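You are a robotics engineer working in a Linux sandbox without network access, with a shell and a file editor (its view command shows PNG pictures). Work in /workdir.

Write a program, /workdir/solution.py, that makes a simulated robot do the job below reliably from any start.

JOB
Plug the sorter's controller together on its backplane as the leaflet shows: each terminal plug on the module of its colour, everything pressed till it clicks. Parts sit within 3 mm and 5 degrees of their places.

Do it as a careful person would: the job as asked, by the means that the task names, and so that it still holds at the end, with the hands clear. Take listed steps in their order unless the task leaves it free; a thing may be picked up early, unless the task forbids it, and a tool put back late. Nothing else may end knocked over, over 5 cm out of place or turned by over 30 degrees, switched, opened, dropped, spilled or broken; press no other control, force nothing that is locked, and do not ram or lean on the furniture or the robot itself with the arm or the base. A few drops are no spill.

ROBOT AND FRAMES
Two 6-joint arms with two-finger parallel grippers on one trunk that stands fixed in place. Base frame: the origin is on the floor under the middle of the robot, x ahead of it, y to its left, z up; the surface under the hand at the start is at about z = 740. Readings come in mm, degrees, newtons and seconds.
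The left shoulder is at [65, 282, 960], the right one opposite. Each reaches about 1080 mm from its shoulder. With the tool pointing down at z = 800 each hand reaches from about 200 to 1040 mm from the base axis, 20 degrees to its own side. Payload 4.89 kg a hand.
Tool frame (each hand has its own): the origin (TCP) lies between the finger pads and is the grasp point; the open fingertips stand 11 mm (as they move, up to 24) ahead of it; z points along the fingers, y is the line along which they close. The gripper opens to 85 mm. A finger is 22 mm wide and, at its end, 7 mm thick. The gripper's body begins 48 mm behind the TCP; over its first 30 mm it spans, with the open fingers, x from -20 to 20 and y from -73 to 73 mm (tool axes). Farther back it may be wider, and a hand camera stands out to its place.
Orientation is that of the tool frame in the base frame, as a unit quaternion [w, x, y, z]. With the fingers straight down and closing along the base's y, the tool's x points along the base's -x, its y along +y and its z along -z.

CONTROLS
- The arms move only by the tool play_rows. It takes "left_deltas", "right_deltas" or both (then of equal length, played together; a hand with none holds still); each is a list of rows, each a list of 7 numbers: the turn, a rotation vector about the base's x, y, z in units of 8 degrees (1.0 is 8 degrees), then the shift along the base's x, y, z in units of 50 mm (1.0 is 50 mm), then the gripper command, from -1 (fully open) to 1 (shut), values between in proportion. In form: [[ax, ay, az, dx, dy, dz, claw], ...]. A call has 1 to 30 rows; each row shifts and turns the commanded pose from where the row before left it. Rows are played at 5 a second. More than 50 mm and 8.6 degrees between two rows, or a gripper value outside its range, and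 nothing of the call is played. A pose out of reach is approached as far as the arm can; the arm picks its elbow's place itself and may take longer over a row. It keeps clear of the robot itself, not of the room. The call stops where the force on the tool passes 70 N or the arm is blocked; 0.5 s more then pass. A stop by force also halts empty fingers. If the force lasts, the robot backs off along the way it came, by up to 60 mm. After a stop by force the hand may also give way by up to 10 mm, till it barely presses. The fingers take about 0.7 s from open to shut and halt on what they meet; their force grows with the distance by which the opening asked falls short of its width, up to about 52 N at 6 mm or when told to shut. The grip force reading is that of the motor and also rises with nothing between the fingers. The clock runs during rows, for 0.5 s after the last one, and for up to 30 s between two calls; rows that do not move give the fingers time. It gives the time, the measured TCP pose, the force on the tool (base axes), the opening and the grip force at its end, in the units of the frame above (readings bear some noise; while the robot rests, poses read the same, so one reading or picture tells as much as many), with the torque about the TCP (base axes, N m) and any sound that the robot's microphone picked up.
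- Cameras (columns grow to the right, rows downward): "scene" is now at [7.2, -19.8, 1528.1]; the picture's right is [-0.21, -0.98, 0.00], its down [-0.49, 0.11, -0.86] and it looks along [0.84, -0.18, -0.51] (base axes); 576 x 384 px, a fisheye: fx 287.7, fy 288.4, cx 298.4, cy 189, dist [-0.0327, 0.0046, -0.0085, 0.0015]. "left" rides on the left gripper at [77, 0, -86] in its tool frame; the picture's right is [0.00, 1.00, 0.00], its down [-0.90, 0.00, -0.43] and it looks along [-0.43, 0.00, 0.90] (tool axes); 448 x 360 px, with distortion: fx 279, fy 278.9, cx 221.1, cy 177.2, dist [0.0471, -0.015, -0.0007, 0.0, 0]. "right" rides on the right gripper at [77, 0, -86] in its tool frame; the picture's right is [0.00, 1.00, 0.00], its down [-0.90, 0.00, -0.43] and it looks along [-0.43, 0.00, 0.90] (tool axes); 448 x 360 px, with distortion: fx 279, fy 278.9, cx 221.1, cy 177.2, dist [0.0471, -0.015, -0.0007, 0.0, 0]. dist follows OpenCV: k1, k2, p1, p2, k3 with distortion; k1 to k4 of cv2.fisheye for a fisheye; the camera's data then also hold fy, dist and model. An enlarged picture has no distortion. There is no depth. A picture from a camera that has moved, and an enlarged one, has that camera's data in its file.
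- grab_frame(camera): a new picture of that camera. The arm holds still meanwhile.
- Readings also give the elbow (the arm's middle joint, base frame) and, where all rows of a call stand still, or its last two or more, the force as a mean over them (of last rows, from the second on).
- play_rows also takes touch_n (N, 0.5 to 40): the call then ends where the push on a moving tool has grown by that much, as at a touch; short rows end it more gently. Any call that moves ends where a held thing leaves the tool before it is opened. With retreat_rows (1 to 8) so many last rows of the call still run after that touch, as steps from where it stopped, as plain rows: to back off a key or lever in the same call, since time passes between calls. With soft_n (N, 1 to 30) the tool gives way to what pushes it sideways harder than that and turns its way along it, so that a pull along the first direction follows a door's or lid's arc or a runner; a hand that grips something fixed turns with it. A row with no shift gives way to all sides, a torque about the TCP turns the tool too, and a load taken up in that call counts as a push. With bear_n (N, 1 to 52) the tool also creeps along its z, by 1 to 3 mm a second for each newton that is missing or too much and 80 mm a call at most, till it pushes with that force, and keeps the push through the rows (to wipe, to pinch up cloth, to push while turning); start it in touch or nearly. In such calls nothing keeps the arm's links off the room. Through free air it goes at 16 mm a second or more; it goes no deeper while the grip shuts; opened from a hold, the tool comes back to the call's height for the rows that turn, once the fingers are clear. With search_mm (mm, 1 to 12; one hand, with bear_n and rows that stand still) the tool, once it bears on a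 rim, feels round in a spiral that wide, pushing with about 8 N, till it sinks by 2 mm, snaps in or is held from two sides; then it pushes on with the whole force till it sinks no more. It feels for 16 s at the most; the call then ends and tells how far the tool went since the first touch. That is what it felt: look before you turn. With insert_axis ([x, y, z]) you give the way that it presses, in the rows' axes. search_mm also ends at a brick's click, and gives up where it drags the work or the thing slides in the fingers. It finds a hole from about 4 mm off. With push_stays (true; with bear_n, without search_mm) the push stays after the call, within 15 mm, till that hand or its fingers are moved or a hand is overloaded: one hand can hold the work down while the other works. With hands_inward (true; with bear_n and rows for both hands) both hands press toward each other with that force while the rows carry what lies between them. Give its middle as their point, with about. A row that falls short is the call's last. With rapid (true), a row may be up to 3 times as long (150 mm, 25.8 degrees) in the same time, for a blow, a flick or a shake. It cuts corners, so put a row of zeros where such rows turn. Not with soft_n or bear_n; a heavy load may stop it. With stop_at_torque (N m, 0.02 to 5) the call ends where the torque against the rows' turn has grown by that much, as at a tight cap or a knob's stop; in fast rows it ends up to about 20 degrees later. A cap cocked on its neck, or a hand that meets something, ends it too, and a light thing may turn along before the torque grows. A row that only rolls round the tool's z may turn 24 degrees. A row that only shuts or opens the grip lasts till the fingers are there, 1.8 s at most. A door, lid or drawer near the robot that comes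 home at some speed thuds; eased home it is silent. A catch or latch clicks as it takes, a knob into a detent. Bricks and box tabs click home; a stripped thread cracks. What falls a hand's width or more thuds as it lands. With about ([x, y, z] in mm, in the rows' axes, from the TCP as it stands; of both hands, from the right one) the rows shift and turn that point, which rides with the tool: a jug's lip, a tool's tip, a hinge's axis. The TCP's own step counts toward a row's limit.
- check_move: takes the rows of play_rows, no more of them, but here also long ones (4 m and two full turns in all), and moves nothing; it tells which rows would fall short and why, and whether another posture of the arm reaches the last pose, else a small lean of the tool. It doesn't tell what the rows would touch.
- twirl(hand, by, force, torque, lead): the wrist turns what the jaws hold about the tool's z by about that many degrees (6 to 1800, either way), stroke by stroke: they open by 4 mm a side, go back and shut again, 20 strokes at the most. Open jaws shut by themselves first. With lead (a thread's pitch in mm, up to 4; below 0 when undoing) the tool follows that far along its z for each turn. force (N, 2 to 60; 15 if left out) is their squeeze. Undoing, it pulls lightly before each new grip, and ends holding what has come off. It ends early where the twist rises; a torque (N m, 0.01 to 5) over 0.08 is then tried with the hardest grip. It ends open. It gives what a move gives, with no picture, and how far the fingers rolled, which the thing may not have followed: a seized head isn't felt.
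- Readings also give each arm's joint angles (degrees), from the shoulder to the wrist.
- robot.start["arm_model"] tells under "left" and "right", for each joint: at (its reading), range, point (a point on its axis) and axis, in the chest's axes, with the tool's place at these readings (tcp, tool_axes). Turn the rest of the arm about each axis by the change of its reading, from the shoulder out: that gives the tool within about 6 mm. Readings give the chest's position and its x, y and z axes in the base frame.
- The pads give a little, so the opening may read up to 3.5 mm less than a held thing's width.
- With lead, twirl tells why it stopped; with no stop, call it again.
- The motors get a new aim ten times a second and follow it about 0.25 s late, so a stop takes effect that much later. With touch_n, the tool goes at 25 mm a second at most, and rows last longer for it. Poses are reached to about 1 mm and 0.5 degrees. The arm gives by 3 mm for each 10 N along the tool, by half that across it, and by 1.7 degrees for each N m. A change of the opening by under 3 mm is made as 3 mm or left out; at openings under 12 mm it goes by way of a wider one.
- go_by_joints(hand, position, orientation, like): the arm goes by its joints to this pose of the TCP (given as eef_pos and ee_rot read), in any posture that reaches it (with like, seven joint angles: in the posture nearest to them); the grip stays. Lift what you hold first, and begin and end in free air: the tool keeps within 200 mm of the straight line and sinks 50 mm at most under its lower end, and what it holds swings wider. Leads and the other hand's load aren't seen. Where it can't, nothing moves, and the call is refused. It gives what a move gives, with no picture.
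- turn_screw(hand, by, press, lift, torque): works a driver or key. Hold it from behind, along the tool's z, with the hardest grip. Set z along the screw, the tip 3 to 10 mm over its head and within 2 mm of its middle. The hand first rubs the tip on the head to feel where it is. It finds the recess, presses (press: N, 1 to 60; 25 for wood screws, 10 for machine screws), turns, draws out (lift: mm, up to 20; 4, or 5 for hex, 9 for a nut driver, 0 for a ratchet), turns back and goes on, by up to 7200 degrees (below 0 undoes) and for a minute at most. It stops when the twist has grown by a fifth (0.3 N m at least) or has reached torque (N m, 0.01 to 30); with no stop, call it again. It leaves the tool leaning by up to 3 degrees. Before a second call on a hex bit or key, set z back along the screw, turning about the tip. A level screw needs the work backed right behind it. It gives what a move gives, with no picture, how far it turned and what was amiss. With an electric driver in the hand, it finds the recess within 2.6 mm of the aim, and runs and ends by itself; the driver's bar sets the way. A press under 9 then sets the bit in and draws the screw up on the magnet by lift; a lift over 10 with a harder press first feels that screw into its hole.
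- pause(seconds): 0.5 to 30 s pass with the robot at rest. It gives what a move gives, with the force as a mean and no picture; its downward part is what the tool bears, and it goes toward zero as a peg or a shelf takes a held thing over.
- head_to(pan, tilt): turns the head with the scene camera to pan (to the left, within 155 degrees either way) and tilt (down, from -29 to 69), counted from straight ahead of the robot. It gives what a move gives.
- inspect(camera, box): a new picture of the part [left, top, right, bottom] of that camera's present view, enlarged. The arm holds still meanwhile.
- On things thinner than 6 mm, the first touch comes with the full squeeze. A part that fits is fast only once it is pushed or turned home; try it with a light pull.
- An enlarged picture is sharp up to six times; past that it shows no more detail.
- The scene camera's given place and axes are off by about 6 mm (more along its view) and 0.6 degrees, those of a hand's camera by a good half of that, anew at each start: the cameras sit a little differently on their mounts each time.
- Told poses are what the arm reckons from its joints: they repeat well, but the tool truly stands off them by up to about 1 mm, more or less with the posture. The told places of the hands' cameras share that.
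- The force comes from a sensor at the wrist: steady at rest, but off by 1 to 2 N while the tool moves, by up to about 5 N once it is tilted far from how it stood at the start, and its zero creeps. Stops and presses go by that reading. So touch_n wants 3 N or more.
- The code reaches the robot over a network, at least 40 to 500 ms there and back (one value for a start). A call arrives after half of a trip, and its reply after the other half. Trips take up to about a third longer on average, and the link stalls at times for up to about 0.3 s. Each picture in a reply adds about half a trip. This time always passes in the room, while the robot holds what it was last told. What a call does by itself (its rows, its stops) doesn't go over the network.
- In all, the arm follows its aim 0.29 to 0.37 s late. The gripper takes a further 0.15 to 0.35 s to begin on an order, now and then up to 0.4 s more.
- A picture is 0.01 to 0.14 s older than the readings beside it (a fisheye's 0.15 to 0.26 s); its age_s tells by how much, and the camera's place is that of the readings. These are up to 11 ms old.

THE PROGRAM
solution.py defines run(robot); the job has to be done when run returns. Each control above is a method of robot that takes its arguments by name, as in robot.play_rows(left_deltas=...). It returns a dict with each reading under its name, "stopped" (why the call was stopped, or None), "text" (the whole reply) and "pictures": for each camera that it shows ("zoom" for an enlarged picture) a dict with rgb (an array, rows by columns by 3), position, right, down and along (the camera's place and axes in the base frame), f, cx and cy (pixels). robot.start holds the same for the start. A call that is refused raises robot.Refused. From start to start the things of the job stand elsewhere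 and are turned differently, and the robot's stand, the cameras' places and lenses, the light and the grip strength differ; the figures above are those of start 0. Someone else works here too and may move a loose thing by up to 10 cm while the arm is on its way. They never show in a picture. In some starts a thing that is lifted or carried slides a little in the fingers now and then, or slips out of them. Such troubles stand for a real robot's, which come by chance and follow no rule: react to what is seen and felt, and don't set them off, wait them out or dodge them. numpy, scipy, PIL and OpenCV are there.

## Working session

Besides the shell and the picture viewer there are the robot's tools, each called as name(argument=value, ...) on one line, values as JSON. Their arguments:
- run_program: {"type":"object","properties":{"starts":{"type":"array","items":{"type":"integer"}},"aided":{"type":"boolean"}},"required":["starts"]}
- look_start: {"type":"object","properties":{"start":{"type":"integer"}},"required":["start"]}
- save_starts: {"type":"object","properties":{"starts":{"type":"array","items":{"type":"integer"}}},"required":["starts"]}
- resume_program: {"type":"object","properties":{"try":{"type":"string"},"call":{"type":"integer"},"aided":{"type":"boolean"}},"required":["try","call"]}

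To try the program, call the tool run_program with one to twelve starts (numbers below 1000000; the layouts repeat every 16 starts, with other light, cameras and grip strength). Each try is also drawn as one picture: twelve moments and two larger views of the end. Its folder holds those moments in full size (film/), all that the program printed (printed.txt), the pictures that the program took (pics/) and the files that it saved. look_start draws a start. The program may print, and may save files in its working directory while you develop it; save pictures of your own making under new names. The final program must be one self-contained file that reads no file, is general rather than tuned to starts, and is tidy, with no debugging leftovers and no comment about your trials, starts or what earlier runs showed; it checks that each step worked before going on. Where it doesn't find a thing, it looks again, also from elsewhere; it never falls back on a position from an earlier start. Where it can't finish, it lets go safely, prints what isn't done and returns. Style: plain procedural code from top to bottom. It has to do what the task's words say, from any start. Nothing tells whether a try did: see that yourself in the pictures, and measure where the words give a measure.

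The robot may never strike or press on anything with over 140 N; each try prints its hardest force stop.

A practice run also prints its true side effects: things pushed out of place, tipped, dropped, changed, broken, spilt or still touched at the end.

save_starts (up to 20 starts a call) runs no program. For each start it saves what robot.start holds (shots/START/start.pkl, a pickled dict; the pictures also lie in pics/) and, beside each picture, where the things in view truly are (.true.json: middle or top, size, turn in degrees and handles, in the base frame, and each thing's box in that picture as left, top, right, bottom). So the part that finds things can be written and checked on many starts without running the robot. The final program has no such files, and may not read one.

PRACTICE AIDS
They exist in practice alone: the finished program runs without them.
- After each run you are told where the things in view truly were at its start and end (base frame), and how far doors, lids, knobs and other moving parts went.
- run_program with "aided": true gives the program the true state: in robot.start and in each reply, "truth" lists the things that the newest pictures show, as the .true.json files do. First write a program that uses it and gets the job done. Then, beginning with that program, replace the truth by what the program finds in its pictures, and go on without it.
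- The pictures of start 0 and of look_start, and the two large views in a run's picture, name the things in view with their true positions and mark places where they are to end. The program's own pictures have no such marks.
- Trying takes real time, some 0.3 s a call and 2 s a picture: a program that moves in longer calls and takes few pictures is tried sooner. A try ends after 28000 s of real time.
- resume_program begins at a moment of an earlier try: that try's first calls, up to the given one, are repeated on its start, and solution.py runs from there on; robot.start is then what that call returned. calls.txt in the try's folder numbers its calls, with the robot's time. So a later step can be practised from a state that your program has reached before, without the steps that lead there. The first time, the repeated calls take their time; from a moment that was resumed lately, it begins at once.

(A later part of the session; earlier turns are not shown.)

```bash
cd /workdir; cat src/60_look.py
```

```text
# ------------------------------------------------------------------- looking

def told_pose(picture):
    axes = np.column_stack([picture["right"], picture["down"], picture["along"]])
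    return frame(picture["position"], Rotation.from_matrix(axes).as_matrix())


def as_view(cell, camera, picture):
    """A picture with its colours balanced on the bench's, and with its camera's corrected pose."""
    told = told_pose(picture)
    view = {"told": told, "pose": told @ cell["mount"][camera], "f": picture["f"], "bench": cell["plate"][2, 3],
            "centre": np.array([picture["cx"], picture["cy"]]), "image": picture["rgb"].astype(np.float32),
            "fingers": []}
    view["image"] = balanced(view)
    view["bare"] = bare_bench(view)
    view["image"] = evened_out(view["image"], view["bare"])
    return view


def head_view(cell, pan, tilt):
    robot = cell["robot"]
    robot.head_to(pan=pan, tilt=tilt)
    lens = robot.start["pictures"]["scene"]
    box = [int(lens[centre] + side * 0.192 * lens["f"]) for side in (-1, 1) for centre in ("cx", "cy")]
    return as_view(cell, "scene", robot.inspect(camera="scene", box=box)["pictures"]["zoom"])


def hand_view(cell, hand, point, radius):
    """A hand camera's enlarged view of so many mm around a point."""
    robot, tool = cell["robot"], tool_pose(cell, hand)
    lens = robot.start["pictures"][hand]
    size = np.array(lens["rgb"].shape[1::-1])
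    pixel, depth = project({"pose": tool @ cell["lens on tool"][hand], "f": lens["f"],
                            "centre": np.array([lens["cx"], lens["cy"]])}, point)
    half = size * min(0.5, radius * lens["f"] / depth / size[1])
    pixel = np.clip(pixel, half, size - half)
    box = np.round([*pixel - half, *pixel + half]).astype(int).tolist()
    view = as_view(cell, hand, robot.inspect(camera=hand, box=box)["pictures"]["zoom"])
    view["fingers"] = [(fingers_model(round(cell["reading"][hand + "_width"])), tool)]
    return view


def look_down(cell, point, radius, distance=120, bearing=0, hands=tuple(SIDE)):
    """Looks at a point with the handiest hand, as nearly from a bearing as it reaches: hand and view."""
    boxes = obstacles(cell, bodies_of(cell["parts"]))
    choices = []
    for hand, lean, swing in product(hands, (8, 20, 32, 44), range(-180, 180, 20)):
        axes = turn((bearing + swing) * Z) @ turn((180 - lean) * Y)
        tool = frame(point - axes @ (15, 0, distance), axes)
        if reaches(hand, tool, 3) and room(arm_balls(hand, tool, FULL_OPENING), boxes) > 20:
            cost = lean + abs(swing) / 4 + 15 * (hand not in cell["out"]) - 0.04 * SIDE[hand] * point[1]
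            choices.append((cost, hand, tool))
    if not choices:
        raise Trouble("no hand gets a view of it")
    _, hand, tool = min(choices, key=lambda choice: choice[0])
    cell["opening"][hand] = FULL_OPENING
    travel(cell, hand, tool)
    return hand, hand_view(cell, hand, point, radius)


def calibrate(views, plate, plate_play):
    """From views of the backplane and the fingers: how their camera sits off its told pose,
    and the backplane's pose."""
    model, on_plate, on_fingers = backplane_model(), [], []
    for view in views:
        guesses = plate, slide_search({"model": model, "colour": "green"}, view, [plate], 25, 128)[0][1]
        pose, share = max((refine(model, guess, [view], (6, 6, 8, 0.6, 0.6, 2), steps=(5, 4, 4, 3, 2, 2, 1, 1))
                           for guess in guesses), key=lambda fit: fit[1])
        dbg('  plate view', round(share, 2), pose[:3, 3].round(1))  #dbg
        if share > 0.45:
            on_plate.append(match_edges(view, model, pose, (), 1))
    if 2 * len(on_plate) < len(views):
        raise Trouble("the backplane does not show clearly")
    play = np.array([3, 3, 4, 0.4, 0.4, 0.4, plate_play, plate_play, plate_play, 0.01, 0.01, plate_play / 4])

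    def adopt(values):
        mount = nudged(np.eye(4), values[:6] * play[:6])
        for view in views:
            view["pose"][:] = view["told"] @ mount
        return mount, nudged(plate, values[6:] * play[6:])

    def errors(values):
        _, pose = adopt(values)
        return np.concatenate([values] + [np.arcsinh(misses(match, where)) * np.sqrt(match["weights"] / 20)
                                          for match, where in [*product(on_plate, [pose]), *on_fingers] if match])

    values = least_squares(errors, np.zeros(12)).x
    for step in (5, 4, 3, 2, 2, 1):
        adopt(values)
        on_fingers = [(match_edges({**view, "fingers": []}, fingers, tool, (), step), tool)
                      for view in views for fingers, tool in view["fingers"]]
        values = least_squares(errors, values).x
    return adopt(values)


def find_backplane(cell, views):
    """Finds the backplane in the head's views, then calibrates all three cameras on it."""
    model, fits = backplane_model(), []
    for view in views:
        middle = on_level(view, np.array(view["image"].shape[1::-1]) / 2, view["bench"])
        guesses = [frame(middle, turn((yaw - 90) * Z)) for yaw in range(-24, 25, 4)]
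        guess = slide_search({"model": model, "colour": "green"}, view, guesses, 220, 64)[0][1]
        pose, share = refine(model, guess, [view], (10, 10, 12, 0.5, 0.5, 4), steps=(3, 3, 2, 2, 1, 1))
        shown = inside(view, project(view, carried(pose, model["quads"]))[0], 0).mean()
        fits.append((share * shown, pose, view))
        if share * shown > 0.6:
            break
    quality, pose, view = max(fits, key=lambda fit: fit[0])
    dbg('plate', round(quality, 2), len(fits), pose[:3, 3].round(1))  #dbg
    if quality < 0.3:
        raise Trouble("the backplane is not in sight")
    cell["plate"] = frame(pose[:3, 3], turn(heading(pose[:3, 0]) * Z))
    map_bench(cell, views)
    plates = []
    for hand, side in SIDE.items():
        point = carried(cell["plate"], (-25 * side, -35, 20))
        close = [look_down(cell, point, 125, distance, bearing * side, [hand])[1]
                 for bearing, distance in ((-100, 130), (-50, 190), (0, 110), (60, 130))]
        cell["mount"][hand], cell["plate"] = calibrate(close, cell["plate"], 10)
        plates.append(cell["plate"])
        dbg(hand, 'mount', cell["mount"][hand][:3, 3].round(2), turn_of(cell["mount"][hand]).round(2), 'plate', plates[-1][:3, 3].round(2), round(heading(plates[-1][:, 0]), 2))  #dbg
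    mean = np.mean(plates, axis=0)
    cell["plate"] = frame(mean[:3, 3], turn(heading(mean[:3, 0]) * Z))
    cell["mount"]["scene"], _ = calibrate([view], cell["plate"], 0.01)
    for part in cell["parts"]:
        part["home"] = cell["plate"] @ part["seat"]
    for view in views:
        view.update(pose=view["told"] @ cell["mount"]["scene"], bench=mean[2, 3])


def marked(views, masks, points):
    """Whether any of the views' masks is set where it shows each of a grid of points."""
    result = np.zeros(points.shape[:2], bool)
    for view, mask in zip(views, masks):
        pixels, _ = project(view, points)
        result |= inside(view, pixels, 2) & (sample(mask.astype(np.float32), pixels) > 0.5)
    return result


def bench_grid(cell):
    """Points on the bench's level, 5 mm apart, in rows along the backplane: its own and the base's."""
    across, back = np.meshgrid(np.arange(-1000, 1001, 5.0), np.arange(-600, 331, 5.0))
    points = np.dstack([across, back, 0 * back])
    return points, carried(cell["plate"], points)


def map_bench(cell, views):
    """Finds the bench's outline and the leaflet, which hides the bench behind the backplane."""
    local, points = bench_grid(cell)
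    labels, _ = ndimage.label(marked(views, [view["bare"] for view in views], points))
    bare = labels == 1 + np.bincount(labels.ravel(), minlength=2)[1:].argmax()
    if not bare.any():
        raise Trouble("the bench is not in sight")
    cell["bench outline"] = cv2.convexHull(points[bare][:, :2].astype(np.float32))
    across, foot = local[0, :, 0], np.where(bare, local[..., 1], 60).max(0)
    middle = abs(across) < 110
    line = least_squares(lambda line: np.polyval(line, across[middle]) - foot[middle],
                         [0, np.median(foot[middle])], loss="cauchy", f_scale=4).x
    labels, _ = ndimage.label((foot < np.polyval(line, across) + 30) & (abs(across) < 330) | middle)
    left, right = across[labels == labels[middle][0]][[0, -1]]
    cell["leaflet"] = (build(block(right - left, 90, 0, 280, 0, "bright", (left + right) / 2, 45)),
                       cell["plate"] @ frame((0, line[1], 0), turn(heading((1, line[0])) * Z)))
    dbg('leaflet', line.round(2), left, right)  #dbg


def find_free_spots(cell, views):
    """Places on the bench with nothing around them but the parts."""
    _, points = bench_grid(cell)
    masks = [view["bare"] | outline_mask(view, bodies_of(cell["parts"]), 22) for view in views]
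    free = ndimage.distance_transform_edt(ndimage.binary_closing(marked(views, masks, points)), 5) > 65
    cell["spots"] = np.array([point for point in points[::5, ::5][free[::5, ::5]] if on_bench(cell, point, 110)])


def fixtures(cell):
    return [(backplane_model(), cell["plate"]), cell["leaflet"]]


def survey(cell):
    """With both hands out of the way, the head's views of the whole bench."""
    for hand in sorted(cell["out"]):
        park(cell, hand)
    return [head_view(cell, pan, tilt) for pan, tilt in
            ((0, 38), (20, 38), (-20, 38), (-40, 38), (-36, 53), (-12, 53), (12, 53), (36, 53), (40, 38))]


def find_loose_parts(cell, views):
    """Finds the loose parts, those in plain colours last. One that does not show keeps its last pose."""
    known = fixtures(cell) + bodies_of(part for part in cell["parts"] if part["seated"])
    loose = [part for part in cell["parts"] if not part["seated"]]
    for part in sorted(loose, key=lambda part: (part["colour"] not in HUES, -norm(part["model"]["half"]))):
        DEBUG['log'] = []  #dbg
        pose = find_in_views(cell, part, views, known)
        DEBUG.setdefault('logs', {})[id(part)] = DEBUG['log']  #dbg
        if pose is not None:
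            part["pose"] = pose
            known.append((part["model"], pose))


def middle_of(part):
    return carried(part["pose"], part["model"]["middle"])


def bodies_around(cell, part):
    """The other things near a part, which may hide some of it."""
    near = bodies_of(all_but(cell, part)) + fixtures(cell)[:1]
    return [(model, pose) for model, pose in near if norm(pose[:3, 3] - middle_of(part)) < norm(model["half"]) + 110]


def steps_for(view, point):
    """Steps for refine that catch edges up to about 5 mm off."""
    scale = view["f"] / project(view, point)[1]
    return np.maximum(1, scale * np.array([1.5, 1.2, 0.8, 0.5, 0.3, 0.3]))


def track(cell, part, view):
    """Refits a resting part's pose to a view; tells whether the part shows where it is thought to be."""
    pose, share = refine(part["model"], part["pose"], [view], (3, 3, 0.5, 0.1, 0.1, 4), bodies_around(cell, part),
                         steps_for(view, middle_of(part)))
    dbg('  track', part['name'], round(share, 2), np.round(apart(pose, part['pose']), 1))  #dbg
    if share > 0.42:
        part["pose"] = pose
    return share > 0.42


def examine(cell, part, bearing=0):
    """Looks closely where a part is thought to be; tells whether it is there, and notes how it lies."""
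    point = middle_of(part)
    _, view = look_down(cell, point, 45 + norm(part["model"]["half"]), bearing=bearing)
    for other in all_but(cell, part):
        if other["pose"] is not None and not other["seated"] and inside(view, project(view, middle_of(other))[0], 15):
            track(cell, other, view)
    pose, quality = find_resting(part, view, point, 18, bodies_around(cell, part))
    dbg_view('examine', view, part, pose, round(quality, 2), DEBUG.get('sc'), DEBUG.get('fits', [])[:4])  #dbg
    if quality > 0.62:
        part["pose"] = pose
    return quality > 0.62


def sweep(cell, part, last_seen):
    """Searches the bench with the hand cameras, beginning where the part was last seen."""
    points = [point for point in bench_grid(cell)[1][::36, 10::42].reshape(-1, 3) if on_bench(cell, point, 0)]
    known = fixtures(cell) + bodies_of(all_but(cell, part))
    for point in [last_seen] + sorted(points, key=lambda point: norm(point - last_seen)):
        try:
            _, view = look_down(cell, point, 200, 230)
        except Trouble:
            continue
        part["pose"] = find_in_views(cell, part, [view], known)
        if part["pose"] is not None and examine(cell, part):
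            return
    part.update({"pose": None, "not at": []})
    raise Trouble("it is nowhere to be seen")


def locate(cell, part):
    """Finds out exactly how a loose part lies: where it was, else from the head, else by a search."""
    last_seen = cell["plate"][:3, 3] if part["pose"] is None else middle_of(part)
    if part["pose"] is not None and examine(cell, part):
        return
    part["pose"] = None
    views = survey(cell)
    find_loose_parts(cell, views)
    while part["pose"] is not None and len(part["not at"]) < 4:
        if examine(cell, part) or examine(cell, part, 70):
            return
        part["not at"].append(middle_of(part))
        part["pose"] = find_in_views(cell, part, views, fixtures(cell) + bodies_of(all_but(cell, part)))
    sweep(cell, part, last_seen)
```

```bash
cd /workdir; cat src/80_do.py src/90_run.py dev/dbg.py dev/ed.py dev/load.py build.py
```

```text
# ------------------------------------------------------------ handling parts

def take(cell, part, hand, grip, opening):
    """Grips a resting part, after a last look at it from where the hand comes in."""
    model, closing = part["model"], np.round(grip[:3, 1])
    width = 2 * abs(closing) @ model["half"]
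    cell["opening"][hand] = opening
    travel(cell, hand, backed(part["pose"] @ grip, STANDOFF))
    view = hand_view(cell, hand, middle_of(part), 15 + norm(model["half"]))
    still_there = track(cell, part, view)
    dbg_view('take', view, part, part['pose'])  #dbg
    if not still_there:
        raise Trouble("it is no longer where it was")
    tool = part["pose"] @ grip
    lined_up = backed(tool, STANDOFF - 15)
    play(cell, hand, glide(hand, tool_pose(cell, hand), lined_up, 5) + glide(hand, lined_up, tool, 5), touch_n=6)
    if apart(tool_pose(cell, hand), tool)[0] > 3.5:
        raise Trouble("the fingers did not get round it")
    if not -4.5 < set_fingers(cell, hand, 0) - width < 2.5:
        raise Trouble("the fingers did not close on it")
    in_hand = inv(tool_pose(cell, hand)) @ part["pose"]
    axes = turn(np.degrees(np.cross(in_hand[:3, :3] @ closing, Y))) @ in_hand[:3, :3]
    part["in hand"] = frame(carried(in_hand, model["middle"]) * (1, 0, 1) - axes @ model["middle"], axes)
    part["gripped"] = cell["reading"][hand + "_width"]
    cell["held"] = part
    dbg('  gripped', part['gripped'], width)  #dbg


def check_hold(cell, part, hand):
    """Measures how a held part sits in the fingers now; gives the view."""
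    model, tool = part["model"], tool_pose(cell, hand)
    part["pose"] = tool @ part["in hand"]
    if abs(cell["reading"][hand + "_width"] - part["gripped"]) > 4:
        raise Trouble("it slipped from the fingers")
    view = hand_view(cell, hand, middle_of(part) - 15 * Z, 25 + norm(model["half"]))
    pose, share = refine(model, part["pose"], [view], (2, 0.5, 2, 0.3, 3, 0.3), bodies_around(cell, part),
                         steps_for(view, middle_of(part)), tool[:3, :3])
    dbg_view('hold', view, part, pose, round(share, 2), (inv(part['pose']) @ pose)[:3, 3].round(2), turn_of(inv(part['pose']) @ pose).round(2))  #dbg
    if share < 0.35:
        raise Trouble("it has shifted in the fingers")
    part.update({"pose": pose, "in hand": inv(tool) @ pose})
    return view


def let_go(cell, hand):
    """Opens the fingers as far as there is room, and draws the hand back."""
    part, tool = cell["held"], tool_pose(cell, hand)
    boxes = obstacles(cell, bodies_of(all_but(cell, part)))
    set_fingers(cell, hand, opening_for(hand, tool, part["gripped"] + 1, boxes, 0) or part["gripped"] + 11)
    cell["held"] = None
    move(cell, hand, backed(tool, STANDOFF))


def put_down(cell, part, hand, place):
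    travel(cell, hand, shifted(place, 20 * Z) @ inv(part["in hand"]))
    check_hold(cell, part, hand)
    tool = place @ inv(part["in hand"])
    feel(cell, hand, shifted(tool, 4 * Z))
    feel(cell, hand, shifted(tool, -8 * Z), 4, 1.2)
    pose = tool_pose(cell, hand) @ part["in hand"]
    dbg('  put', (pose - place)[:3, 3].round(1), cell['reading'][hand + '_force'])  #dbg
    if pose[2, 3] > place[2, 3] + 5:
        raise Trouble("something lies where it was to be put")
    part["pose"] = place
    let_go(cell, hand)


def give_of(tool):
    """How far the arm gives, in mm for each newton, along the base's axes."""
    return tool[:3, :3] @ np.diag([0.22, 0.22, 0.42]) @ tool[:3, :3].T


def clicked(cell):
    sounds = str([value for name, value in cell["reading"].items() if "sound" in name or "heard" in name])
    return "snap" in sounds or "click" in sounds


def press(cell, hand, zero):
    """Pushes straight down, harder and harder, till it clicks; then eases off. Tells whether it clicked."""
    tool, pushed = tool_pose(cell, hand), np.zeros(3)
    for force in (12, 22, 32, 42, 52, 58):
        step = give_of(tool) @ (np.array(cell["reading"][hand + "_force"]) - zero - force * Z)
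        here = tool_pose(cell, hand)
        stopped = play(cell, hand, [shifted(here, step * share) for share in (0.33, 0.67, 1)], 3)
        pushed = np.zeros(3) if stopped else pushed + step
        dbg('  press', force, (tool_pose(cell, hand) - tool)[:3, 3].round(1), (np.array(cell['reading'][hand + '_force']) - zero).round(1), cell['reading'][hand + '_wrist_torque'], clicked(cell))  #dbg
        if stopped or clicked(cell):
            break
    heard = clicked(cell)
    if heard: dbg(cell['reading']['text'][-300:], [k for k in cell['reading'] if 'left' not in k and 'right' not in k])  #dbg
    play(cell, hand, [shifted(tool_pose(cell, hand), -pushed * share) for share in (0.3, 0.6)])
    return heard


def seat(cell, part, hand):
    """Sets a held part on its connector and presses it home."""
    aside = 5 * cell["plate"][:3, 0] * (part["sort"] == "module")
    travel(cell, hand, shifted(part["home"], aside + (ENGAGEMENT + 16) * Z) @ inv(part["in hand"]))
    view = check_hold(cell, part, hand)
    plate, share = refine(backplane_model(), cell["plate"], [view], (1, 1, 0.7, 0.05, 0.05, 0.1),
                          bodies_of(cell["parts"]), (3, 2, 2, 1.5))
    dbg('  plate', round(share, 2), (plate - cell['plate'])[:3, 3].round(2))  #dbg
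    home = (plate if share > 0.4 else cell["plate"]) @ part["seat"]
    tool = home @ inv(part["in hand"])
    feel(cell, hand, shifted(tool, (ENGAGEMENT + 8) * Z), stride=3)
    zero = np.array(cell["reading"][hand + "_force"])
    dbg('  above', (inv(home) @ tool_pose(cell, hand) @ part['in hand'])[:3, 3].round(1), zero)  #dbg
    feel(cell, hand, shifted(tool, -3 * Z), 5, 1.2)
    dbg('  touch', (inv(home) @ tool_pose(cell, hand) @ part['in hand'])[:3, 3].round(1), turn_of(inv(home) @ tool_pose(cell, hand) @ part['in hand']).round(1), cell['reading'][hand + '_force'], clicked(cell))  #dbg
    part["seated"] = clicked(cell) or press(cell, hand, zero)
    dbg('  end', (inv(home) @ tool_pose(cell, hand) @ part['in hand'])[:3, 3].round(1), cell['reading'][hand + '_force'])  #dbg
    if not part["seated"]:
        feel(cell, hand, shifted(tool, (ENGAGEMENT + 16) * Z), 40)
        raise Trouble("it did not click")
    part["pose"] = part["home"]
    let_go(cell, hand)


def put_aside(cell, part, hand):
    """Lowers whatever the hand holds, however it holds it, onto a free piece of the bench."""
    tool, spots = tool_pose(cell, hand), cell["spots"]
    boxes = obstacles(cell, bodies_of(all_but(cell, part)), 15)
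    for spot, along in product(spots[np.argsort(norm(spots - tool[:3, 3], axis=1))], (tool[:3, 2], -Z)):
        goal = rolled(hand, spot + 15 * Z, along, np.clip(roll_of(hand, tool), -150, 150))
        balls = arm_balls(hand, goal, FULL_OPENING, (part["model"], part["in hand"]))
        if reaches(hand, goal, 5) and room(balls, (boxes[0][1:], boxes[1][1:])) > 15:
            travel(cell, hand, shifted(goal, 90 * Z))
            feel(cell, hand, shifted(goal, -10 * Z), 5, 3)
            part["pose"] = resting(part["model"], np.eye(3), spot, spot[2])
            return let_go(cell, hand)
    raise Trouble("there is no room to put it down")


def come_clear(cell):
    """After trouble: leaves the working hand empty, open and drawn back."""
    for hand in cell["out"] if len(cell["out"]) == 1 else ():
        part, tool = cell["held"], tool_pose(cell, hand)
        if part and set_fingers(cell, hand, 0) > 5:
            put_aside(cell, part, hand)
        else:
            if part:
                part["pose"] = resting(part["model"], np.eye(3), tool[:3, 3], cell["plate"][2, 3])
            cell["held"] = None
            set_fingers(cell, hand, cell["opening"][hand] or cell["reading"][hand + "_width"] + 14)
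            feel(cell, hand, shifted(backed(tool, 30), 15 * Z), 15)


def move_once(cell, part, at_least=0):
    """Makes the next move that brings a part nearer home; tells whether a hand can get at it."""
    locate(cell, part)
    found = plan_move(cell, part, at_least)
    if found:
        hand, grip, opening, place = found
        dbg(' move', part['name'], hand, 'lean', round(np.degrees(np.arccos(min(1, -(part['pose'] @ grip)[2, 2])))), middle_of(part).round(), None if place is None else place[:3, 3].round(), 't', cell['reading']['t'])  #dbg
        take(cell, part, hand, grip, opening)
        if place is None:
            seat(cell, part, hand)
        else:
            put_down(cell, part, hand, place)
    return bool(found)


def make_room(cell, part):
    """Takes away the nearest loose neighbour that a hand can get at."""
    point = middle_of(part)
    cell["keep clear"] = [point]
    loose = [other for other in all_but(cell, part) if other["pose"] is not None and not other["seated"]]
    for other in sorted(loose, key=lambda other: norm(middle_of(other) - point)):
        if norm(middle_of(other) - point) < 220 and move_once(cell, other, 1):
            return
    raise Trouble("no hand gets a grip on it")


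def work_on(cell, part, only_fetch=False):
    """Brings a part home, or only out to the front of the bench, trying again after trouble."""
    last = Trouble("it does not get any nearer its place")
    for _ in range(14):
        try:
            if not move_once(cell, part, int(only_fetch)):
                make_room(cell, part)
            elif only_fetch:
                return
        except Trouble as trouble:
            last = trouble
            dbg('TROUBLE', part['name'], str(trouble)[:90], 't', cell['reading']['t'])  #dbg
            come_clear(cell)
        if part["seated"]:
            return
    raise Trouble(f"{part['name']}: {last}")


# ------------------------------------------------------------------- the job

def list_parts():
    """The parts in the leaflet's order, each with its place on the backplane."""
    slots = {colour: np.array([x, 0, BOARD_LEVEL]) for colour, _, x in MODULES}
    parts = [("module", colour, module_model(colour, width), slots[colour]) for colour, width, _ in MODULES]
    parts += [("plug", colour, plug_model(), slots[colour] + HEADER_SEAT) for colour in PLUGS]
    parts += [("relay", colour, relay_model(), (x, SOCKET_ROW, SOCKET_LEVEL)) for colour, x in RELAYS]
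    return [{"name": f"{colour} {sort}", "sort": sort, "colour": colour, "model": model, "seat": frame(seat),
             "pose": None, "seated": False, "not at": []} for sort, colour, model, seat in parts]


def new_cell(robot):
    """All that is known of the robot and the bench; the backplane's pose is a stand-in till it is found."""
    cell = {"robot": robot, "reading": robot.start, "parts": list_parts(), "held": None, "out": set(SIDE),
            "opening": dict.fromkeys(SIDE, FULL_OPENING), "mount": dict.fromkeys([*SIDE, "scene"], np.eye(4)),
            "plate": frame((2000, 0, 740)), "keep clear": []}
    cell["leaflet"] = backplane_model(), cell["plate"]
    cell["lens on tool"] = {hand: inv(tool_pose(cell, hand)) @ told_pose(robot.start["pictures"][hand]) for hand in SIDE}
    return cell


def assemble(cell):
    views = survey(cell)
    find_backplane(cell, views)
    map_bench(cell, views)
    find_loose_parts(cell, views)
    find_free_spots(cell, views)
    dbg_parts(cell)  #dbg
    for number, part in enumerate(cell["parts"]):
        if part["pose"] is None or gets_shut_in(cell, number):
            work_on(cell, part, only_fetch=True)
    for part in cell["parts"]:
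        work_on(cell, part)


def run(robot):
    cell = new_cell(robot)
    DEBUG['cell'] = cell  #dbg
    try:
        assemble(cell)
    except Trouble as trouble:
        print("Stopped:", trouble)
    for hand in sorted(cell["out"]):
        park(cell, hand)
    missing = [part["name"] for part in cell["parts"] if not part["seated"]]
    print("Not fitted: " + ", ".join(missing) if missing else "All parts are fitted and have clicked home.")


import time, pickle, traceback
DEBUG = {'n': 0, 'ims': [], 'sheets': 0, 'lines': []}
np.set_printoptions(suppress=True, linewidth=160, legacy='1.25')
def dbg(*a):
    open('dbg.txt', 'a').write(' '.join(str(x) for x in a) + '\n')
def dbg_reply(r):
    if r['stopped']: dbg('   stopped:', r['stopped'][:110], 't', r['t'])
    for k in r:
        if 'sound' in k or 'heard' in k: dbg('   sound:', k, r[k], 't', r['t'])
def dbg_flush():
    ims = DEBUG['ims']
    if ims:
        W = np.zeros((360 * ((len(ims) + 3) // 4), 448 * 4, 3), 'u1')
        for k, i in enumerate(ims): W[360 * (k // 4):360 * (k // 4) + i.shape[0], 448 * (k % 4):448 * (k % 4) + i.shape[1]] = i
        cv2.imwrite(f"sheet{DEBUG['sheets']:02}.jpg", W[..., ::-1]); DEBUG['sheets'] += 1; DEBUG['ims'] = []
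def dbg_view(tag, view, part, pose, *a):
    im = (255 * (np.clip(view['image'], 0, 255) / 255) ** .8).astype('u1')
    if pose is not None:
        bodies = [(part['model'], pose)] + view['fingers']
        flat = flatten(view, bodies)
        for (m, p), col in zip(bodies, ((255, 0, 255), (0, 255, 0))):
            for q in visible_edges(view, flat, m, p, 3)[1].round().astype(int): im[q[1], q[0]] = col
    im = np.ascontiguousarray(im[:360, :448])
    cv2.putText(im, f"{DEBUG['n']} {tag} {part['name']}", (3, 16), 0, .55, (255, 0, 0), 2)
    dbg('  view', DEBUG['n'], tag, *a); DEBUG['n'] += 1
    DEBUG['ims'].append(im)
    if len(DEBUG['ims']) == 12: dbg_flush()
def dbg_parts(cell):
    for p in cell['parts']:
        dbg('found', p['name'], None if p['pose'] is None else (middle_of(p).round(), underside(p['pose'])), sorted([(round(float(l[1]), 2), l[4]) for l in DEBUG['logs'][id(p)]])[::-1][:3])
_run = run
def run(robot):
    try: _run(robot)
    except Exception: dbg(traceback.format_exc()); print(traceback.format_exc()[-600:])
    dbg_flush()
    pickle.dump({**DEBUG['cell'], 'robot': None, 'reading': {k: v for k, v in DEBUG['cell']['reading'].items() if k != 'pictures'}}, open('cell.pkl', 'wb'))
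    print(''.join(l[8:] for l in open('dbg.txt') if l.startswith('TROUBLE'))[:900])
def sub(f,a,b):
    p='/workdir/src/'+f; s=open(p).read(); assert s.count(a)==1,(f,a[:60],s.count(a)); open(p,'w').write(s.replace(a,b))
def setdef(f,name,new):
    import re
    p='/workdir/src/'+f; s=open(p).read(); i=s.index('\ndef '+name+'(')+1
    m=re.search(r'\n\n\n(?=\S)',s[i:]); j=i+m.end() if m else len(s)
    open(p,'w').write(s[:i]+(new.strip('\n')+'\n\n\n' if new.strip() else '')+s[j:])
import os
os.environ['OMP_NUM_THREADS']=os.environ['OPENBLAS_NUM_THREADS']='1'
DEBUG={}
import glob
exec(open('/workdir/dev/head.py').read()); exec(open('/workdir/dev/truth.py').read())
cv2.setNumThreads(1)
def dbg(*a,**k): pass
for _f in sorted(glob.glob('/workdir/src/*.py')): exec(compile(open(_f).read(),_f,'exec'))
import glob,sys
src=''.join(open(f).read().rstrip('\n')+'\n\n\n' for f in sorted(glob.glob('/workdir/src/*.py'))).rstrip('\n')+'\n'
if 'final' in sys.argv: src=''.join(l for l in src.splitlines(True) if not l.rstrip().endswith('#dbg'))
else: src+='\n\n'+open('/workdir/dev/dbg.py').read()+''.join(open(f).read() for f in sys.argv[1:])
compile(src,'solution.py','exec'); open('/workdir/solution.py','w').write(src); print(len(src.splitlines()),'lines')
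```

```bash
cd /workdir; cat src/30_fit.py src/40_find.py; cat dev/t4.py; cat dev/truth.py | head -70
```

```text
# ----------------------------------------------- fitting models to pictures

def project(view, points):
    """Pixels and depths of base-frame points in a view."""
    local = (points - view["pose"][:3, 3]) @ view["pose"][:3, :3]
    depth = np.maximum(local[..., 2], 1.0)
    return view["centre"] + view["f"] * local[..., :2] / depth[..., None], depth


def on_level(view, pixels, height):
    """Where the rays of pixels meet a level plane."""
    flat = (np.asarray(pixels, float) - view["centre"]) / view["f"]
    rays = flat @ view["pose"][:3, :2].T + view["pose"][:3, 2]
    eye = view["pose"][:3, 3]
    return eye + rays * (height - eye[2]) / np.minimum(rays[..., 2:], -1e-3)


def inside(view, pixels, margin):
    size = np.array(view["image"].shape[1::-1])
    return np.all((pixels > margin) & (pixels < size - 1 - margin), axis=-1)


def sample(image, pixels):
    """Colours at a rows x columns x 2 array of pixel positions."""
    return cv2.remap(image, pixels.astype(np.float32), None, cv2.INTER_LINEAR,
                     borderMode=cv2.BORDER_REPLICATE)


def flatten(view, bodies):
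    """The faces that (model, pose) bodies turn to a view, as linear tests in its pixels."""
    eye, axes = view["pose"][:3, 3], view["pose"][:3, :3]
    size = np.array(view["image"].shape[1::-1])
    tests, surfaces, count = [], [], 0
    for model, pose in bodies:
        quads, normals = carried(pose, model["quads"]), model["normals"] @ pose[:3, :3].T
        offset = np.sum(normals * (quads[:, 0] - eye), axis=1)
        pixels, depth = project(view, quads)
        shown = ((offset < -1e-3) & (depth.min(1) > 5) & np.all(pixels.max(1) > 0, axis=1)
                 & np.all(pixels.min(1) < size, axis=1))
        corners = pixels[shown] - view["centre"]
        inward = unit(np.roll(corners, -1, axis=1) - corners + 0.0)[..., ::-1] * [1, -1]
        inward[norm(np.roll(corners, -1, axis=1) - corners, axis=2) < 1e-6] = 0
        sides = np.dstack([inward, 1e-3 - np.sum(inward * corners, axis=2)])
        nearness = normals[shown] @ axes / offset[shown, None] / [view["f"], view["f"], 1]
        tests.append(np.concatenate([sides, nearness[:, None]], axis=1))
        surfaces.append(model["surface"][shown] + count)
        count += len(model["paint"])
    backdrop = np.tile([0, 0, 1e-6], (1, 5, 1))
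    tests = np.concatenate(tests + [backdrop]).transpose(1, 2, 0).astype(np.float32)
    return {"tests": np.ascontiguousarray(tests), "surface": np.concatenate(surfaces + [[-1]]),
            "centre": view["centre"]}


def cast(flat, pixels):
    """The surface (-1 for none) that shows at each pixel, and its depth."""
    points = np.ones((pixels.size // 2, 3), np.float32)
    points[:, :2] = pixels.reshape(-1, 2) - flat["centre"]
    surface, depth = np.empty(len(points), int), np.empty(len(points))
    for start in range(0, len(points), 500):
        some = slice(start, start + 500)
        values = points[some] @ flat["tests"]
        nearness = values[4] * (values[:4].min(0) >= 0)
        surface[some] = flat["surface"][nearness.argmax(1)]
        depth[some] = 1 / nearness.max(1)
    return surface.reshape(pixels.shape[:-1]), depth.reshape(pixels.shape[:-1])


def visible_edges(view, flat, model, pose, spacing):
    """Points along a model's unhidden edges: in its own axes, as pixels, and their normals."""
    ends, _ = project(view, carried(pose, model["edges"]))
    along = ends[:, 1] - ends[:, 0]
    counts = np.minimum(norm(along, axis=1) / spacing + 0.7, 100).astype(int)
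    edge = np.repeat(np.arange(len(counts)), counts)
    share = (np.arange(len(edge)) - (np.cumsum(counts) - counts)[edge] + 0.5) / counts[edge]
    points = model["edges"][edge, 0] * (1 - share[:, None]) + model["edges"][edge, 1] * share[:, None]
    pixels, depth = project(view, carried(pose, points))
    keep = np.flatnonzero(inside(view, pixels, 5))
    keep = keep[cast(flat, pixels[keep])[1] > depth[keep] - 0.3]
    return points[keep], pixels[keep], unit(along[edge[keep]])[:, ::-1] * [1, -1]


def surface_colours(model, surfaces, seen):
    """Each surface's colour; one too narrow to be told takes that of its paint."""
    core = np.zeros(surfaces.shape, bool)
    core[:, 1:-1] = (surfaces[:, 1:-1] == surfaces[:, 2:]) & (surfaces[:, 1:-1] == surfaces[:, :-2])
    paints = np.array(model["paint"])
    colours = np.zeros((len(paints), 3))
    for paint in set(model["paint"]):
        where = np.isin(surfaces, np.flatnonzero(paints == paint))
        if where.any():
            colours[paints == paint] = np.median(seen[where], axis=0)
    surfaces, seen = surfaces[core], seen[core]
    for k in np.unique(surfaces[(surfaces >= 0) & (surfaces < len(paints))]):
        colours[k] = np.median(seen[surfaces == k], axis=0)
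    return colours


def match_edges(view, model, pose, others, step):
    """Finds a model's edges near where a pose puts them, within four steps of so many pixels.

    The run of colours that the model predicts across each edge is slid over the picture's.
    """
    flat = flatten(view, [(model, pose)] + view["fingers"] + list(others))
    points, pixels, normals = visible_edges(view, flat, model, pose, 7 + 2 * step)
    if len(points) < 8:
        return None
    across = pixels[:, None] + normals[:, None] * (np.arange(-8.5, 9) * step)[:, None]
    seen = sample(cv2.GaussianBlur(view["image"], (0, 0), 0.7 * step), across)
    surfaces, depth = cast(flat, across[:, 4:14])
    own = (surfaces >= 0) & (surfaces < len(model["paint"]))
    colours = surface_colours(model, surfaces, seen[:, 4:14])
    beyond = np.repeat(seen[:, [3, 14]], 5, axis=1)
    expected = np.diff(np.where(own[..., None], colours[surfaces * own], beyond), axis=1)
    expected = ndimage.gaussian_filter1d(expected, np.hypot(0.7, 0.7 / step), axis=1, mode="constant")
    slopes = sliding_window_view(np.diff(seen, axis=1), 9, axis=1)
    window = np.array([0.3, 0.7, 1, 1, 1, 1, 1, 0.7, 0.3])
    agreement = np.einsum("nscw,nwc,w->ns", slopes, expected, window)
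    strength = np.einsum("nwc,nwc,w->n", expected, expected, window)[:, None]
    found = np.einsum("nscw,nscw,w->ns", slopes, slopes, window)
    likeness = agreement / (0.5 * np.sqrt(strength * found) + 0.25 * (strength + found) + 2)
    best = 1 + (likeness - 0.012 * np.arange(-4, 5) ** 2)[:, 1:-1].argmax(1)
    before, peak, after = (likeness[np.arange(len(best)), best + i] for i in (-1, 0, 1))
    shift = best - 4 + np.clip((after - before) / np.maximum(4 * peak - 2 * (before + after), 1e-6), -1, 1)
    contrast = np.sum(expected[:, 4] ** 2, axis=1)
    clear = contrast / (contrast + 60)
    return {"points": points, "normals": normals, "clear": clear, "view": view,
            "pixels": pixels + normals * (shift * step)[:, None],
            "weights": clear * np.clip((peak - 0.4) / 0.4, 0, 1)}


def misses(match, pose):
    """How many pixels each matched edge point lies from where a pose puts it."""
    pixels, _ = project(match["view"], carried(pose, match["points"]))
    return np.sum((pixels - match["pixels"]) * match["normals"], axis=1)


def refine(model, pose, views, play, others=(), steps=(4, 4, 2, 2, 1, 1), axes=np.eye(3)):
    """The nearby pose that fits the views best, and the share of edges that bear it out.

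    play is how far the pose may be off: three shifts and three turns along the given axes.
    """
    spread = np.kron(np.eye(2), axes) * np.asarray(play, float)
    change, matches = np.zeros(6), []
    for step in steps:
        matches = [match_edges(view, model, nudged(pose, spread @ change), others, step) for view in views]
        matches = [match for match in matches if match]
        if not matches:
            return pose, 0.0
        trust = np.concatenate([match["weights"] for match in matches])
        tried = [nudged(pose, spread @ (change + small)) for small in np.eye(7, 6) * 1e-2]
        errors = np.array([np.concatenate([misses(match, one) for match in matches]) for one in tried]) / step
        slope, update = (errors[:6] - errors[6]) * 1e2, np.zeros(6)
        for scale in (3, 1.5, 1, 0.7, 0.7):
            weights = trust / (1 + ((errors[6] + update @ slope) / scale) ** 2) / 6
            update = -np.linalg.solve(slope * weights @ slope.T + np.eye(6), slope * weights @ errors[6] + change)
        change += update
    pose = nudged(pose, spread @ change)
    good = sum(np.sum(match["weights"] * np.exp(-(misses(match, pose) / steps[-1]) ** 2 / 2)) for match in matches)
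    return pose, good / (sum(match["clear"].sum() for match in matches) + 3)


# ------------------------------------------------ finding things in pictures

def ramp(value, low, high):
    return np.clip((value - low) / (high - low), 0, 1)


def balanced(view):
    """A view's picture with its colours scaled so that the bench top has its standard colour."""
    image = view["image"]
    small = cv2.blur(image, (5, 5))[::4, ::4] + 1
    points = on_level(view, 4 * np.indices(small.shape[:2])[::-1].transpose(1, 2, 0), view["bench"])
    usual = small * USUAL_BALANCE / BENCH_COLOUR
    likely = ((cv2.morphologyEx(small[..., 1], cv2.MORPH_GRADIENT, np.ones((3, 3))) < 9) & (small[..., 1] > 80)
              & (np.ptp(np.log(usual), axis=2) < 0.24) & (norm(points[..., :2] - (750, 0), axis=2) < 750)
              & (points[..., 0] < 1100))
    gain = BENCH_COLOUR / np.median(small[likely], axis=0) if likely.mean() > 0.04 else USUAL_BALANCE
    doubt = ramp((BENCH_COLOUR / gain).max(), 215, 245) * ramp((image * gain / BENCH_COLOUR).min(2), 0.95, 0.7)
    return image * (gain + doubt[..., None] * (USUAL_BALANCE * gain[1] - gain))


def bare_bench(view):
    """The pixels that show nothing but the bench top."""
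    image = cv2.GaussianBlur(view["image"], (0, 0), 1.5)
    steep = cv2.morphologyEx(image, cv2.MORPH_GRADIENT, np.ones((3, 3))).max(2)
    ratio = np.log((image + 1) / BENCH_COLOUR)
    plain = (steep < np.clip(3 * np.percentile(steep, 25), 6.5, 10)) & (np.ptp(ratio, axis=2) < 0.1) & (ratio.mean(2) > -0.45)
    _, labels, stats, _ = cv2.connectedComponentsWithStats(ndimage.binary_opening(plain, iterations=2).astype(np.uint8))
    distance = norm(on_level(view, np.array(image.shape[1::-1]) / 2, view["bench"]) - view["pose"][:3, 3])
    return (labels > 0) & (stats[:, 4] > (60 * view["f"] / distance) ** 2)[labels]


def evened_out(image, bare):
    """The picture with its colours balanced so that the bare bench looks the same everywhere."""
    weight = bare[::8, ::8, None].astype(np.float32)
    sums = cv2.GaussianBlur(np.dstack([image[::8, ::8] / BENCH_COLOUR * weight, weight]), (0, 0), 6) + 0.01
    return image * cv2.resize(sums[..., 3:] / sums[..., :3], image.shape[1::-1])


def paint_maps(image, colour):
    """For each paint of a thing of that colour, how well every pixel agrees with it."""
    hue, saturation, value = cv2.cvtColor(image / BENCH_COLOUR.max(), cv2.COLOR_RGB2HSV).transpose(2, 0, 1)
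    maps = {name: ramp(abs((hue - centre + 180) % 360 - 180), 19, 11)
            * ramp(saturation, *((0.33, 0.43) if name == "blue" else (0.24, 0.36))) * ramp(value, 0.12, 0.24)
            for name, centre in HUES.items()}
    maps["blue"] = maps["blue"] * ramp(saturation * value, 0.12, 0.2)
    pale = ramp(saturation, 0.42, 0.32)
    maps["dark"] = maps["hole"] = maps["black"] = ramp(value, 0.72, 0.5) * ramp(saturation * value, 0.24, 0.15)
    maps["white"] = np.maximum(ramp(saturation, 0.18, 0.11), 0.4 * pale) * ramp(value, 0.45, 0.7)
    maps["grey"] = pale * ramp(value, 0.3, 0.45) * np.clip(ramp(saturation, 0.21, 0.16) + ramp(value, 0.97, 0.8), 0.2, 1)
    maps["bright"] = maps["screw"] = pale * ramp(value, 0.38, 0.58)
    maps["body"] = maps[colour]
    maps["metal"] = maps["vent"] = np.maximum(np.maximum(maps["body"], maps["dark"]), 0.6)
    maps["around"] = 1 - np.maximum(maps["body"], 0.5 * maps["dark"])
    return maps


def edge_maps(image):
    """For each of eight directions across an edge, how much every pixel's surroundings show one."""
    across, down = (cv2.Sobel(image, cv2.CV_32F, *order) / 8 for order in ((1, 0), (0, 1)))
    xx, xy, yy = ((one * other).sum(2) for one, other in ((across, across), (across, down), (down, down)))
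    maps = [np.maximum((xx - yy) * np.cos(twice) + 2 * xy * np.sin(twice), 0) / (xx + yy + 90)
            for twice in np.arange(8) * np.pi / 4]
    return [cv2.GaussianBlur(cv2.dilate(one, np.ones((2, 2))), (0, 0), 0.8) for one in maps]


def cut_out(view, point, span, size):
    """A square view, size pixels wide, of span mm around a point."""
    pixel, depth = project(view, point)
    scale = size * depth / (span * view["f"])
    image = cv2.GaussianBlur(view["image"], (0, 0), max(0.5, 0.45 / scale))
    warp = np.column_stack([np.eye(2) * scale, size / 2 - pixel * scale])
    return {**view, "image": cv2.warpAffine(image, warp, (size, size), borderMode=cv2.BORDER_REPLICATE),
            "f": view["f"] * scale, "centre": (view["centre"] - pixel) * scale + size / 2}


def paints_at(model, surfaces):
    """The paint that each surface number stands for."""
    names = np.array(model["paint"] + ["hidden", "around"])
    return names[np.minimum(surfaces, len(model["paint"]))]


def slide_search(thing, view, poses, leeway, detail=48):
    """Slides a thing's look in each pose over the view; gives (score, pose), the best first."""
    model = thing["model"]
    diagonal = 2 * norm(model["half"])
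    slide = int(leeway * detail / diagonal) + 1
    size = 2 * (slide + detail)
    small = cut_out(view, carried(poses[0], model["middle"]), size * diagonal / detail, size)
    paints = paint_maps(small["image"], thing["colour"])
    names = sorted(paints)
    maps = np.array(edge_maps(small["image"]) + [paints[name] for name in names], np.float32).ravel()
    shifts = np.array(list(product(range(-slide, slide + 1), repeat=2)))
    grid = np.array(list(product(np.linspace(-0.5, 0.5, 17) * detail, repeat=2))) + size / 2

    def mean_over(layers, pixels):
        cells = np.clip(pixels.round().astype(int), slide, size - slide - 1) @ [1, size] + layers * size * size
        return maps[cells[:, None] + shifts @ [1, size]].sum(0) / (len(cells) + 1)

    results = []
    for pose in poses:
        flat = flatten(small, [(model, pose)] + small["fingers"])
        _, pixels, normals = visible_edges(small, flat, model, pose, detail / 20)
        sides = pixels + np.array([-1, 1])[:, None, None] * normals
        left, right = paints_at(model, cast(flat, sides)[0])
        outline = (left == "around") != (right == "around")
        direction = np.round(np.arctan2(normals[:, 1], normals[:, 0]) * 8 / np.pi).astype(int) % 8
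        beyond = pixels + np.where(left == "around", -2.5, 2.5)[:, None] * normals
        inner = paints_at(model, cast(flat, grid)[0])
        covered = (inner != "around") & (inner != "hidden")
        scores = (0.35 * mean_over(direction[outline], pixels[outline])
                  + 0.15 * mean_over(direction[left != right], pixels[left != right])
                  + 0.35 * mean_over(8 + np.searchsorted(names, inner[covered]), grid[covered])
                  + 0.15 * mean_over(8 + names.index("around"), beyond[outline]))
        middle = carried(pose, model["middle"])
        place = on_level(small, project(small, middle)[0] + shifts[scores.argmax()], middle[2])
        results.append((scores.max(), shifted(pose, place - middle)))
    return sorted(results, key=lambda result: -result[0])


def mismatch(thing, pose, close_up, paints, others):
    """How badly a thing in a pose explains a close-up, summed over its pixels."""
    model, image = thing["model"], close_up["image"]
    pixels = np.dstack(np.meshgrid(*[np.arange(len(image), dtype=float)] * 2))
    surfaces, _ = cast(flatten(close_up, [(model, pose)] + close_up["fingers"] + list(others)), pixels)
    around = (surfaces < 0) | (surfaces >= len(model["paint"]))
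    weight = (around * (paints["around"] + 0.02)).astype(np.float32)
    drawn = cv2.GaussianBlur(image * weight[..., None], (0, 0), 3) / (cv2.GaussianBlur(weight, (0, 0), 3) + 1e-6)[..., None]
    agreement = paints["around"].copy()
    for k in np.unique(surfaces[~around]):
        where = surfaces == k
        drawn[where] = np.median(image[where], axis=0)
        agreement[where] = paints[model["paint"][k]][where]
    error = np.sum((drawn - image) ** 2, axis=2)
    return np.sum(error / (error + 500)) + 0.7 * np.sum(1 - agreement)


def resting(model, axes, point, level):
    """The pose of a thing with these axes that rests on a level, its middle over a point."""
    middle = np.array([point[0], point[1], level + abs(axes[2]) @ model["half"]])
    return frame(middle - axes @ model["middle"], axes)


def look_alikes(thing, pose):
    """The poses in which a part's body fills nearly the same space."""
    turns = [turn(angle * X) for angle in ((0, 90, 180, 270) if thing["sort"] == "module" else (0, 180))]
    pivot = np.array([0, 0, 28.9]) if thing["sort"] == "module" else thing["model"]["middle"]
    return [pose @ frame(pivot, one @ other) @ frame(-pivot) for one in turns for other in (np.eye(3), turn(180 * Z))]


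def best_pose(thing, view, guesses, play, others=()):
    """Of the guesses and their look-alikes, the pose that explains the view best, and its quality."""
    model = thing["model"]
    middle, diagonal = carried(guesses[0], model["middle"]), 2 * norm(model["half"])
    wide = max(1.5, diagonal * view["f"] / project(view, middle)[1] / 50)
    close_up = cut_out(view, middle, 1.25 * diagonal, 110)
    paints = paint_maps(close_up["image"], thing["colour"])

    def rated(guess, steps):
        pose, share = refine(model, guess, [view], play, others, steps)
        return mismatch(thing, pose, close_up, paints, others), share, pose

    steps = np.maximum(1, wide * np.array([1, 1, 0.5, 0.25]))
    fits = sorted((rated(guess, steps) for guess in guesses), key=lambda fit: fit[0])
    fits += [rated(guess, steps[1:]) for guess in look_alikes(thing, fits[0][2])]
    _, share, pose = min(fits, key=lambda fit: fit[0])
    DEBUG['fits']=sorted([(round(f[0]),round(f[1],2),round(apart(f[2],pose)[1])) for f in fits])  #dbg
    DEBUG['sc']=(round(share,2),round(slide_search(thing, view, [pose], 0)[0][0],2))  #dbg
    return pose, (share + slide_search(thing, view, [pose], 0)[0][0]) / 2


def find_resting(part, view, point, leeway, others=()):
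    """A part that rests on the bench on any of its faces, seen near a point: pose and quality."""
    model, pixel = part["model"], project(view, point)[0]
    poses = []
    for face, yaw in product((-90 * Y, 0 * X, 90 * X, 180 * X), range(0, 360, 15)):
        axes = turn(yaw * Z) @ turn(face)
        spot = on_level(view, pixel, view["bench"] + abs(axes[2]) @ model["half"])
        poses.append(resting(model, axes, spot, view["bench"]))
    guesses = []
    for score, pose in slide_search(part, view, poses, leeway):
        if score > 0.42 and len(guesses) < 4 and all(apart(pose, other)[1] > 20 for other in guesses):
            guesses.append(pose)
    return best_pose(part, view, guesses, (5, 5, 0.4, 0.05, 0.05, 8), others) if guesses else (None, 0.0)


def outline_mask(view, bodies, margin):
    """The pixels that the bodies cover, and so many more around them."""
    mask = np.zeros(view["image"].shape[:2], np.uint8)
    for model, pose in bodies:
        pixels, depth = project(view, carried(pose, model["quads"].reshape(-1, 3)))
        if depth.min() > 5:
            cv2.fillConvexPoly(mask, cv2.convexHull(pixels.round().astype(np.int32)), 1)
    return cv2.dilate(mask, np.ones((2 * margin + 1,) * 2)) > 0


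def colour_spots(part, view, known):
    """Where a view shows a patch of a part's colour that no known body accounts for.

    Gives (how freely the patch stands, how far it is from the picture's edge, point).
    """
    half = np.sort(part["model"]["half"])
    level = view["bench"] + half[0]
    size = np.array(view["image"].shape[1::-1])
    scale = view["f"] / project(view, on_level(view, size / 2, level))[1]
    image = cv2.GaussianBlur(view["image"], (0, 0), 1)
    unexplained = (~view["bare"] & ~outline_mask(view, known + view["fingers"], 4)).astype(np.float32)
    sharp = unexplained * (cv2.morphologyEx(image, cv2.MORPH_GRADIENT, np.ones((3, 3))).max(2) > 14)
    body = paint_maps(image, part["colour"])["body"] * unexplained
    body *= cv2.GaussianBlur(sharp, (0, 0), 0.8 * half[1] * scale) * half[1] * scale > 1.0
    density = cv2.GaussianBlur(body.astype(np.float32), (0, 0), 0.6 * half[1] * scale)
    peaks = np.argwhere((density > 0.3) & (density >= ndimage.maximum_filter(density, int(3 * half[1] * scale))))
    clutter = cv2.erode(unexplained, np.ones((int(9 * scale) | 1,) * 2))
    circle = np.array([[turn(angle * Z)[:2, 0] for angle in range(0, 360, 10)]]) * (norm(half) + 14) * scale
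    return [(1 - sample(clutter, pixel + circle).mean(), min(*pixel, *(size - pixel)), on_level(view, pixel, level))
            for pixel in peaks[:, ::-1] if inside(view, pixel, 0.9 * half[2] * scale)]


def on_bench(cell, point, margin):
    """Whether a point is on the bench, that far from its edges, and roughly within reach."""
    return (cv2.pointPolygonTest(cell["bench outline"], (point[0], point[1]), True) > margin
            and np.hypot(point[0] - 60, abs(point[1]) - 420) < 1140)


def find_in_views(cell, part, views, known):
    """The pose of what looks most like a part in the views, apart from known bodies; or None."""
    radius = norm(part["model"]["half"])
    spots = [(*spot, view) for view in views for spot in colour_spots(part, view, known)]
    tried, found = list(part["not at"]), [(0, None)]
    for freedom, _, point, view in sorted(spots, key=lambda spot: -spot[1]):
        if freedom > 0.4 and on_bench(cell, point, 8) and all(norm((point - other)[:2]) > radius for other in tried):
            near = [body for body in known if norm(body[1][:3, 3] - point) < norm(body[0]["half"]) + 100]
            pose, quality = find_resting(part, view, point, 0.6 * radius, near)
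            DEBUG.setdefault('log',[]).append((point.round(),round(quality,2),DEBUG.get('sc'),DEBUG.get('fits'),round(float(freedom),2)))  #dbg
            tried.append(point)
            if quality > 0.55:
                found.append((quality + 0.4 * freedom, pose))
    return max(found, key=lambda one: one[0])[1]


exec(open('/workdir/dev/load.py').read())
def desc(m,pose):
    h,g,w,pl=m; t=pose@g
    return f"{h[0]} lean {np.degrees(np.arccos(-t[2,2])):.0f} cam{'^' if t[2,0]>0 else 'v'} roll {roll_of(h,t):.0f} st {wrist_of(h,t[:3,3],t[:3,2])[3]:.0f} w{w:.0f}"+('' if pl is None else f' -> {pl[:2,3].round()}')
for s in map(int,sys.argv[1:]):
    cell=pickle.load(open(f'/tmp/cell{s}.pkl','rb')); print('START',s)
    for p in cell['parts']:
        out=[]; t0=time.time(); c=middle_of(p)[:2].round()
        for i in range(5):
            m=plan_move(cell,p)
            if m is None: out.append('NO PLAN'); break
            out.append(desc(m,p['pose']))
            if m[3] is None: out.append('home '+desc(m,p['home'])+f' x{m[1][0,0]:.0f}'); break
            p['pose']=m[3]
        p['pose']=p['home']; p['seated']=True
        if len(out)!=3 or s==int(sys.argv[1]): print(p['name'],c,' | '.join(out),round(time.time()-t0,1))
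def truth(s):
    d={}
    for c in ['scene','left','right']:
        for t in json.load(open(f'/workdir/shots/{s%16}/pics/000_{c}.true.json'))['things']: d[(t['name'],tuple(t['centre']))]=t
    out=[t for t in d.values() if t['name']!='leaflet']
    if s%16==2: out.append(dict(name='red terminal plug',centre=[831,-527,747],yaw=-69,tilt=90,size=[15,32,24]))
    if s%16==3: out.append(dict(name='red terminal plug',centre=[963,-335,747],yaw=-80,tilt=90,size=[15,32,24]))
    return out
```

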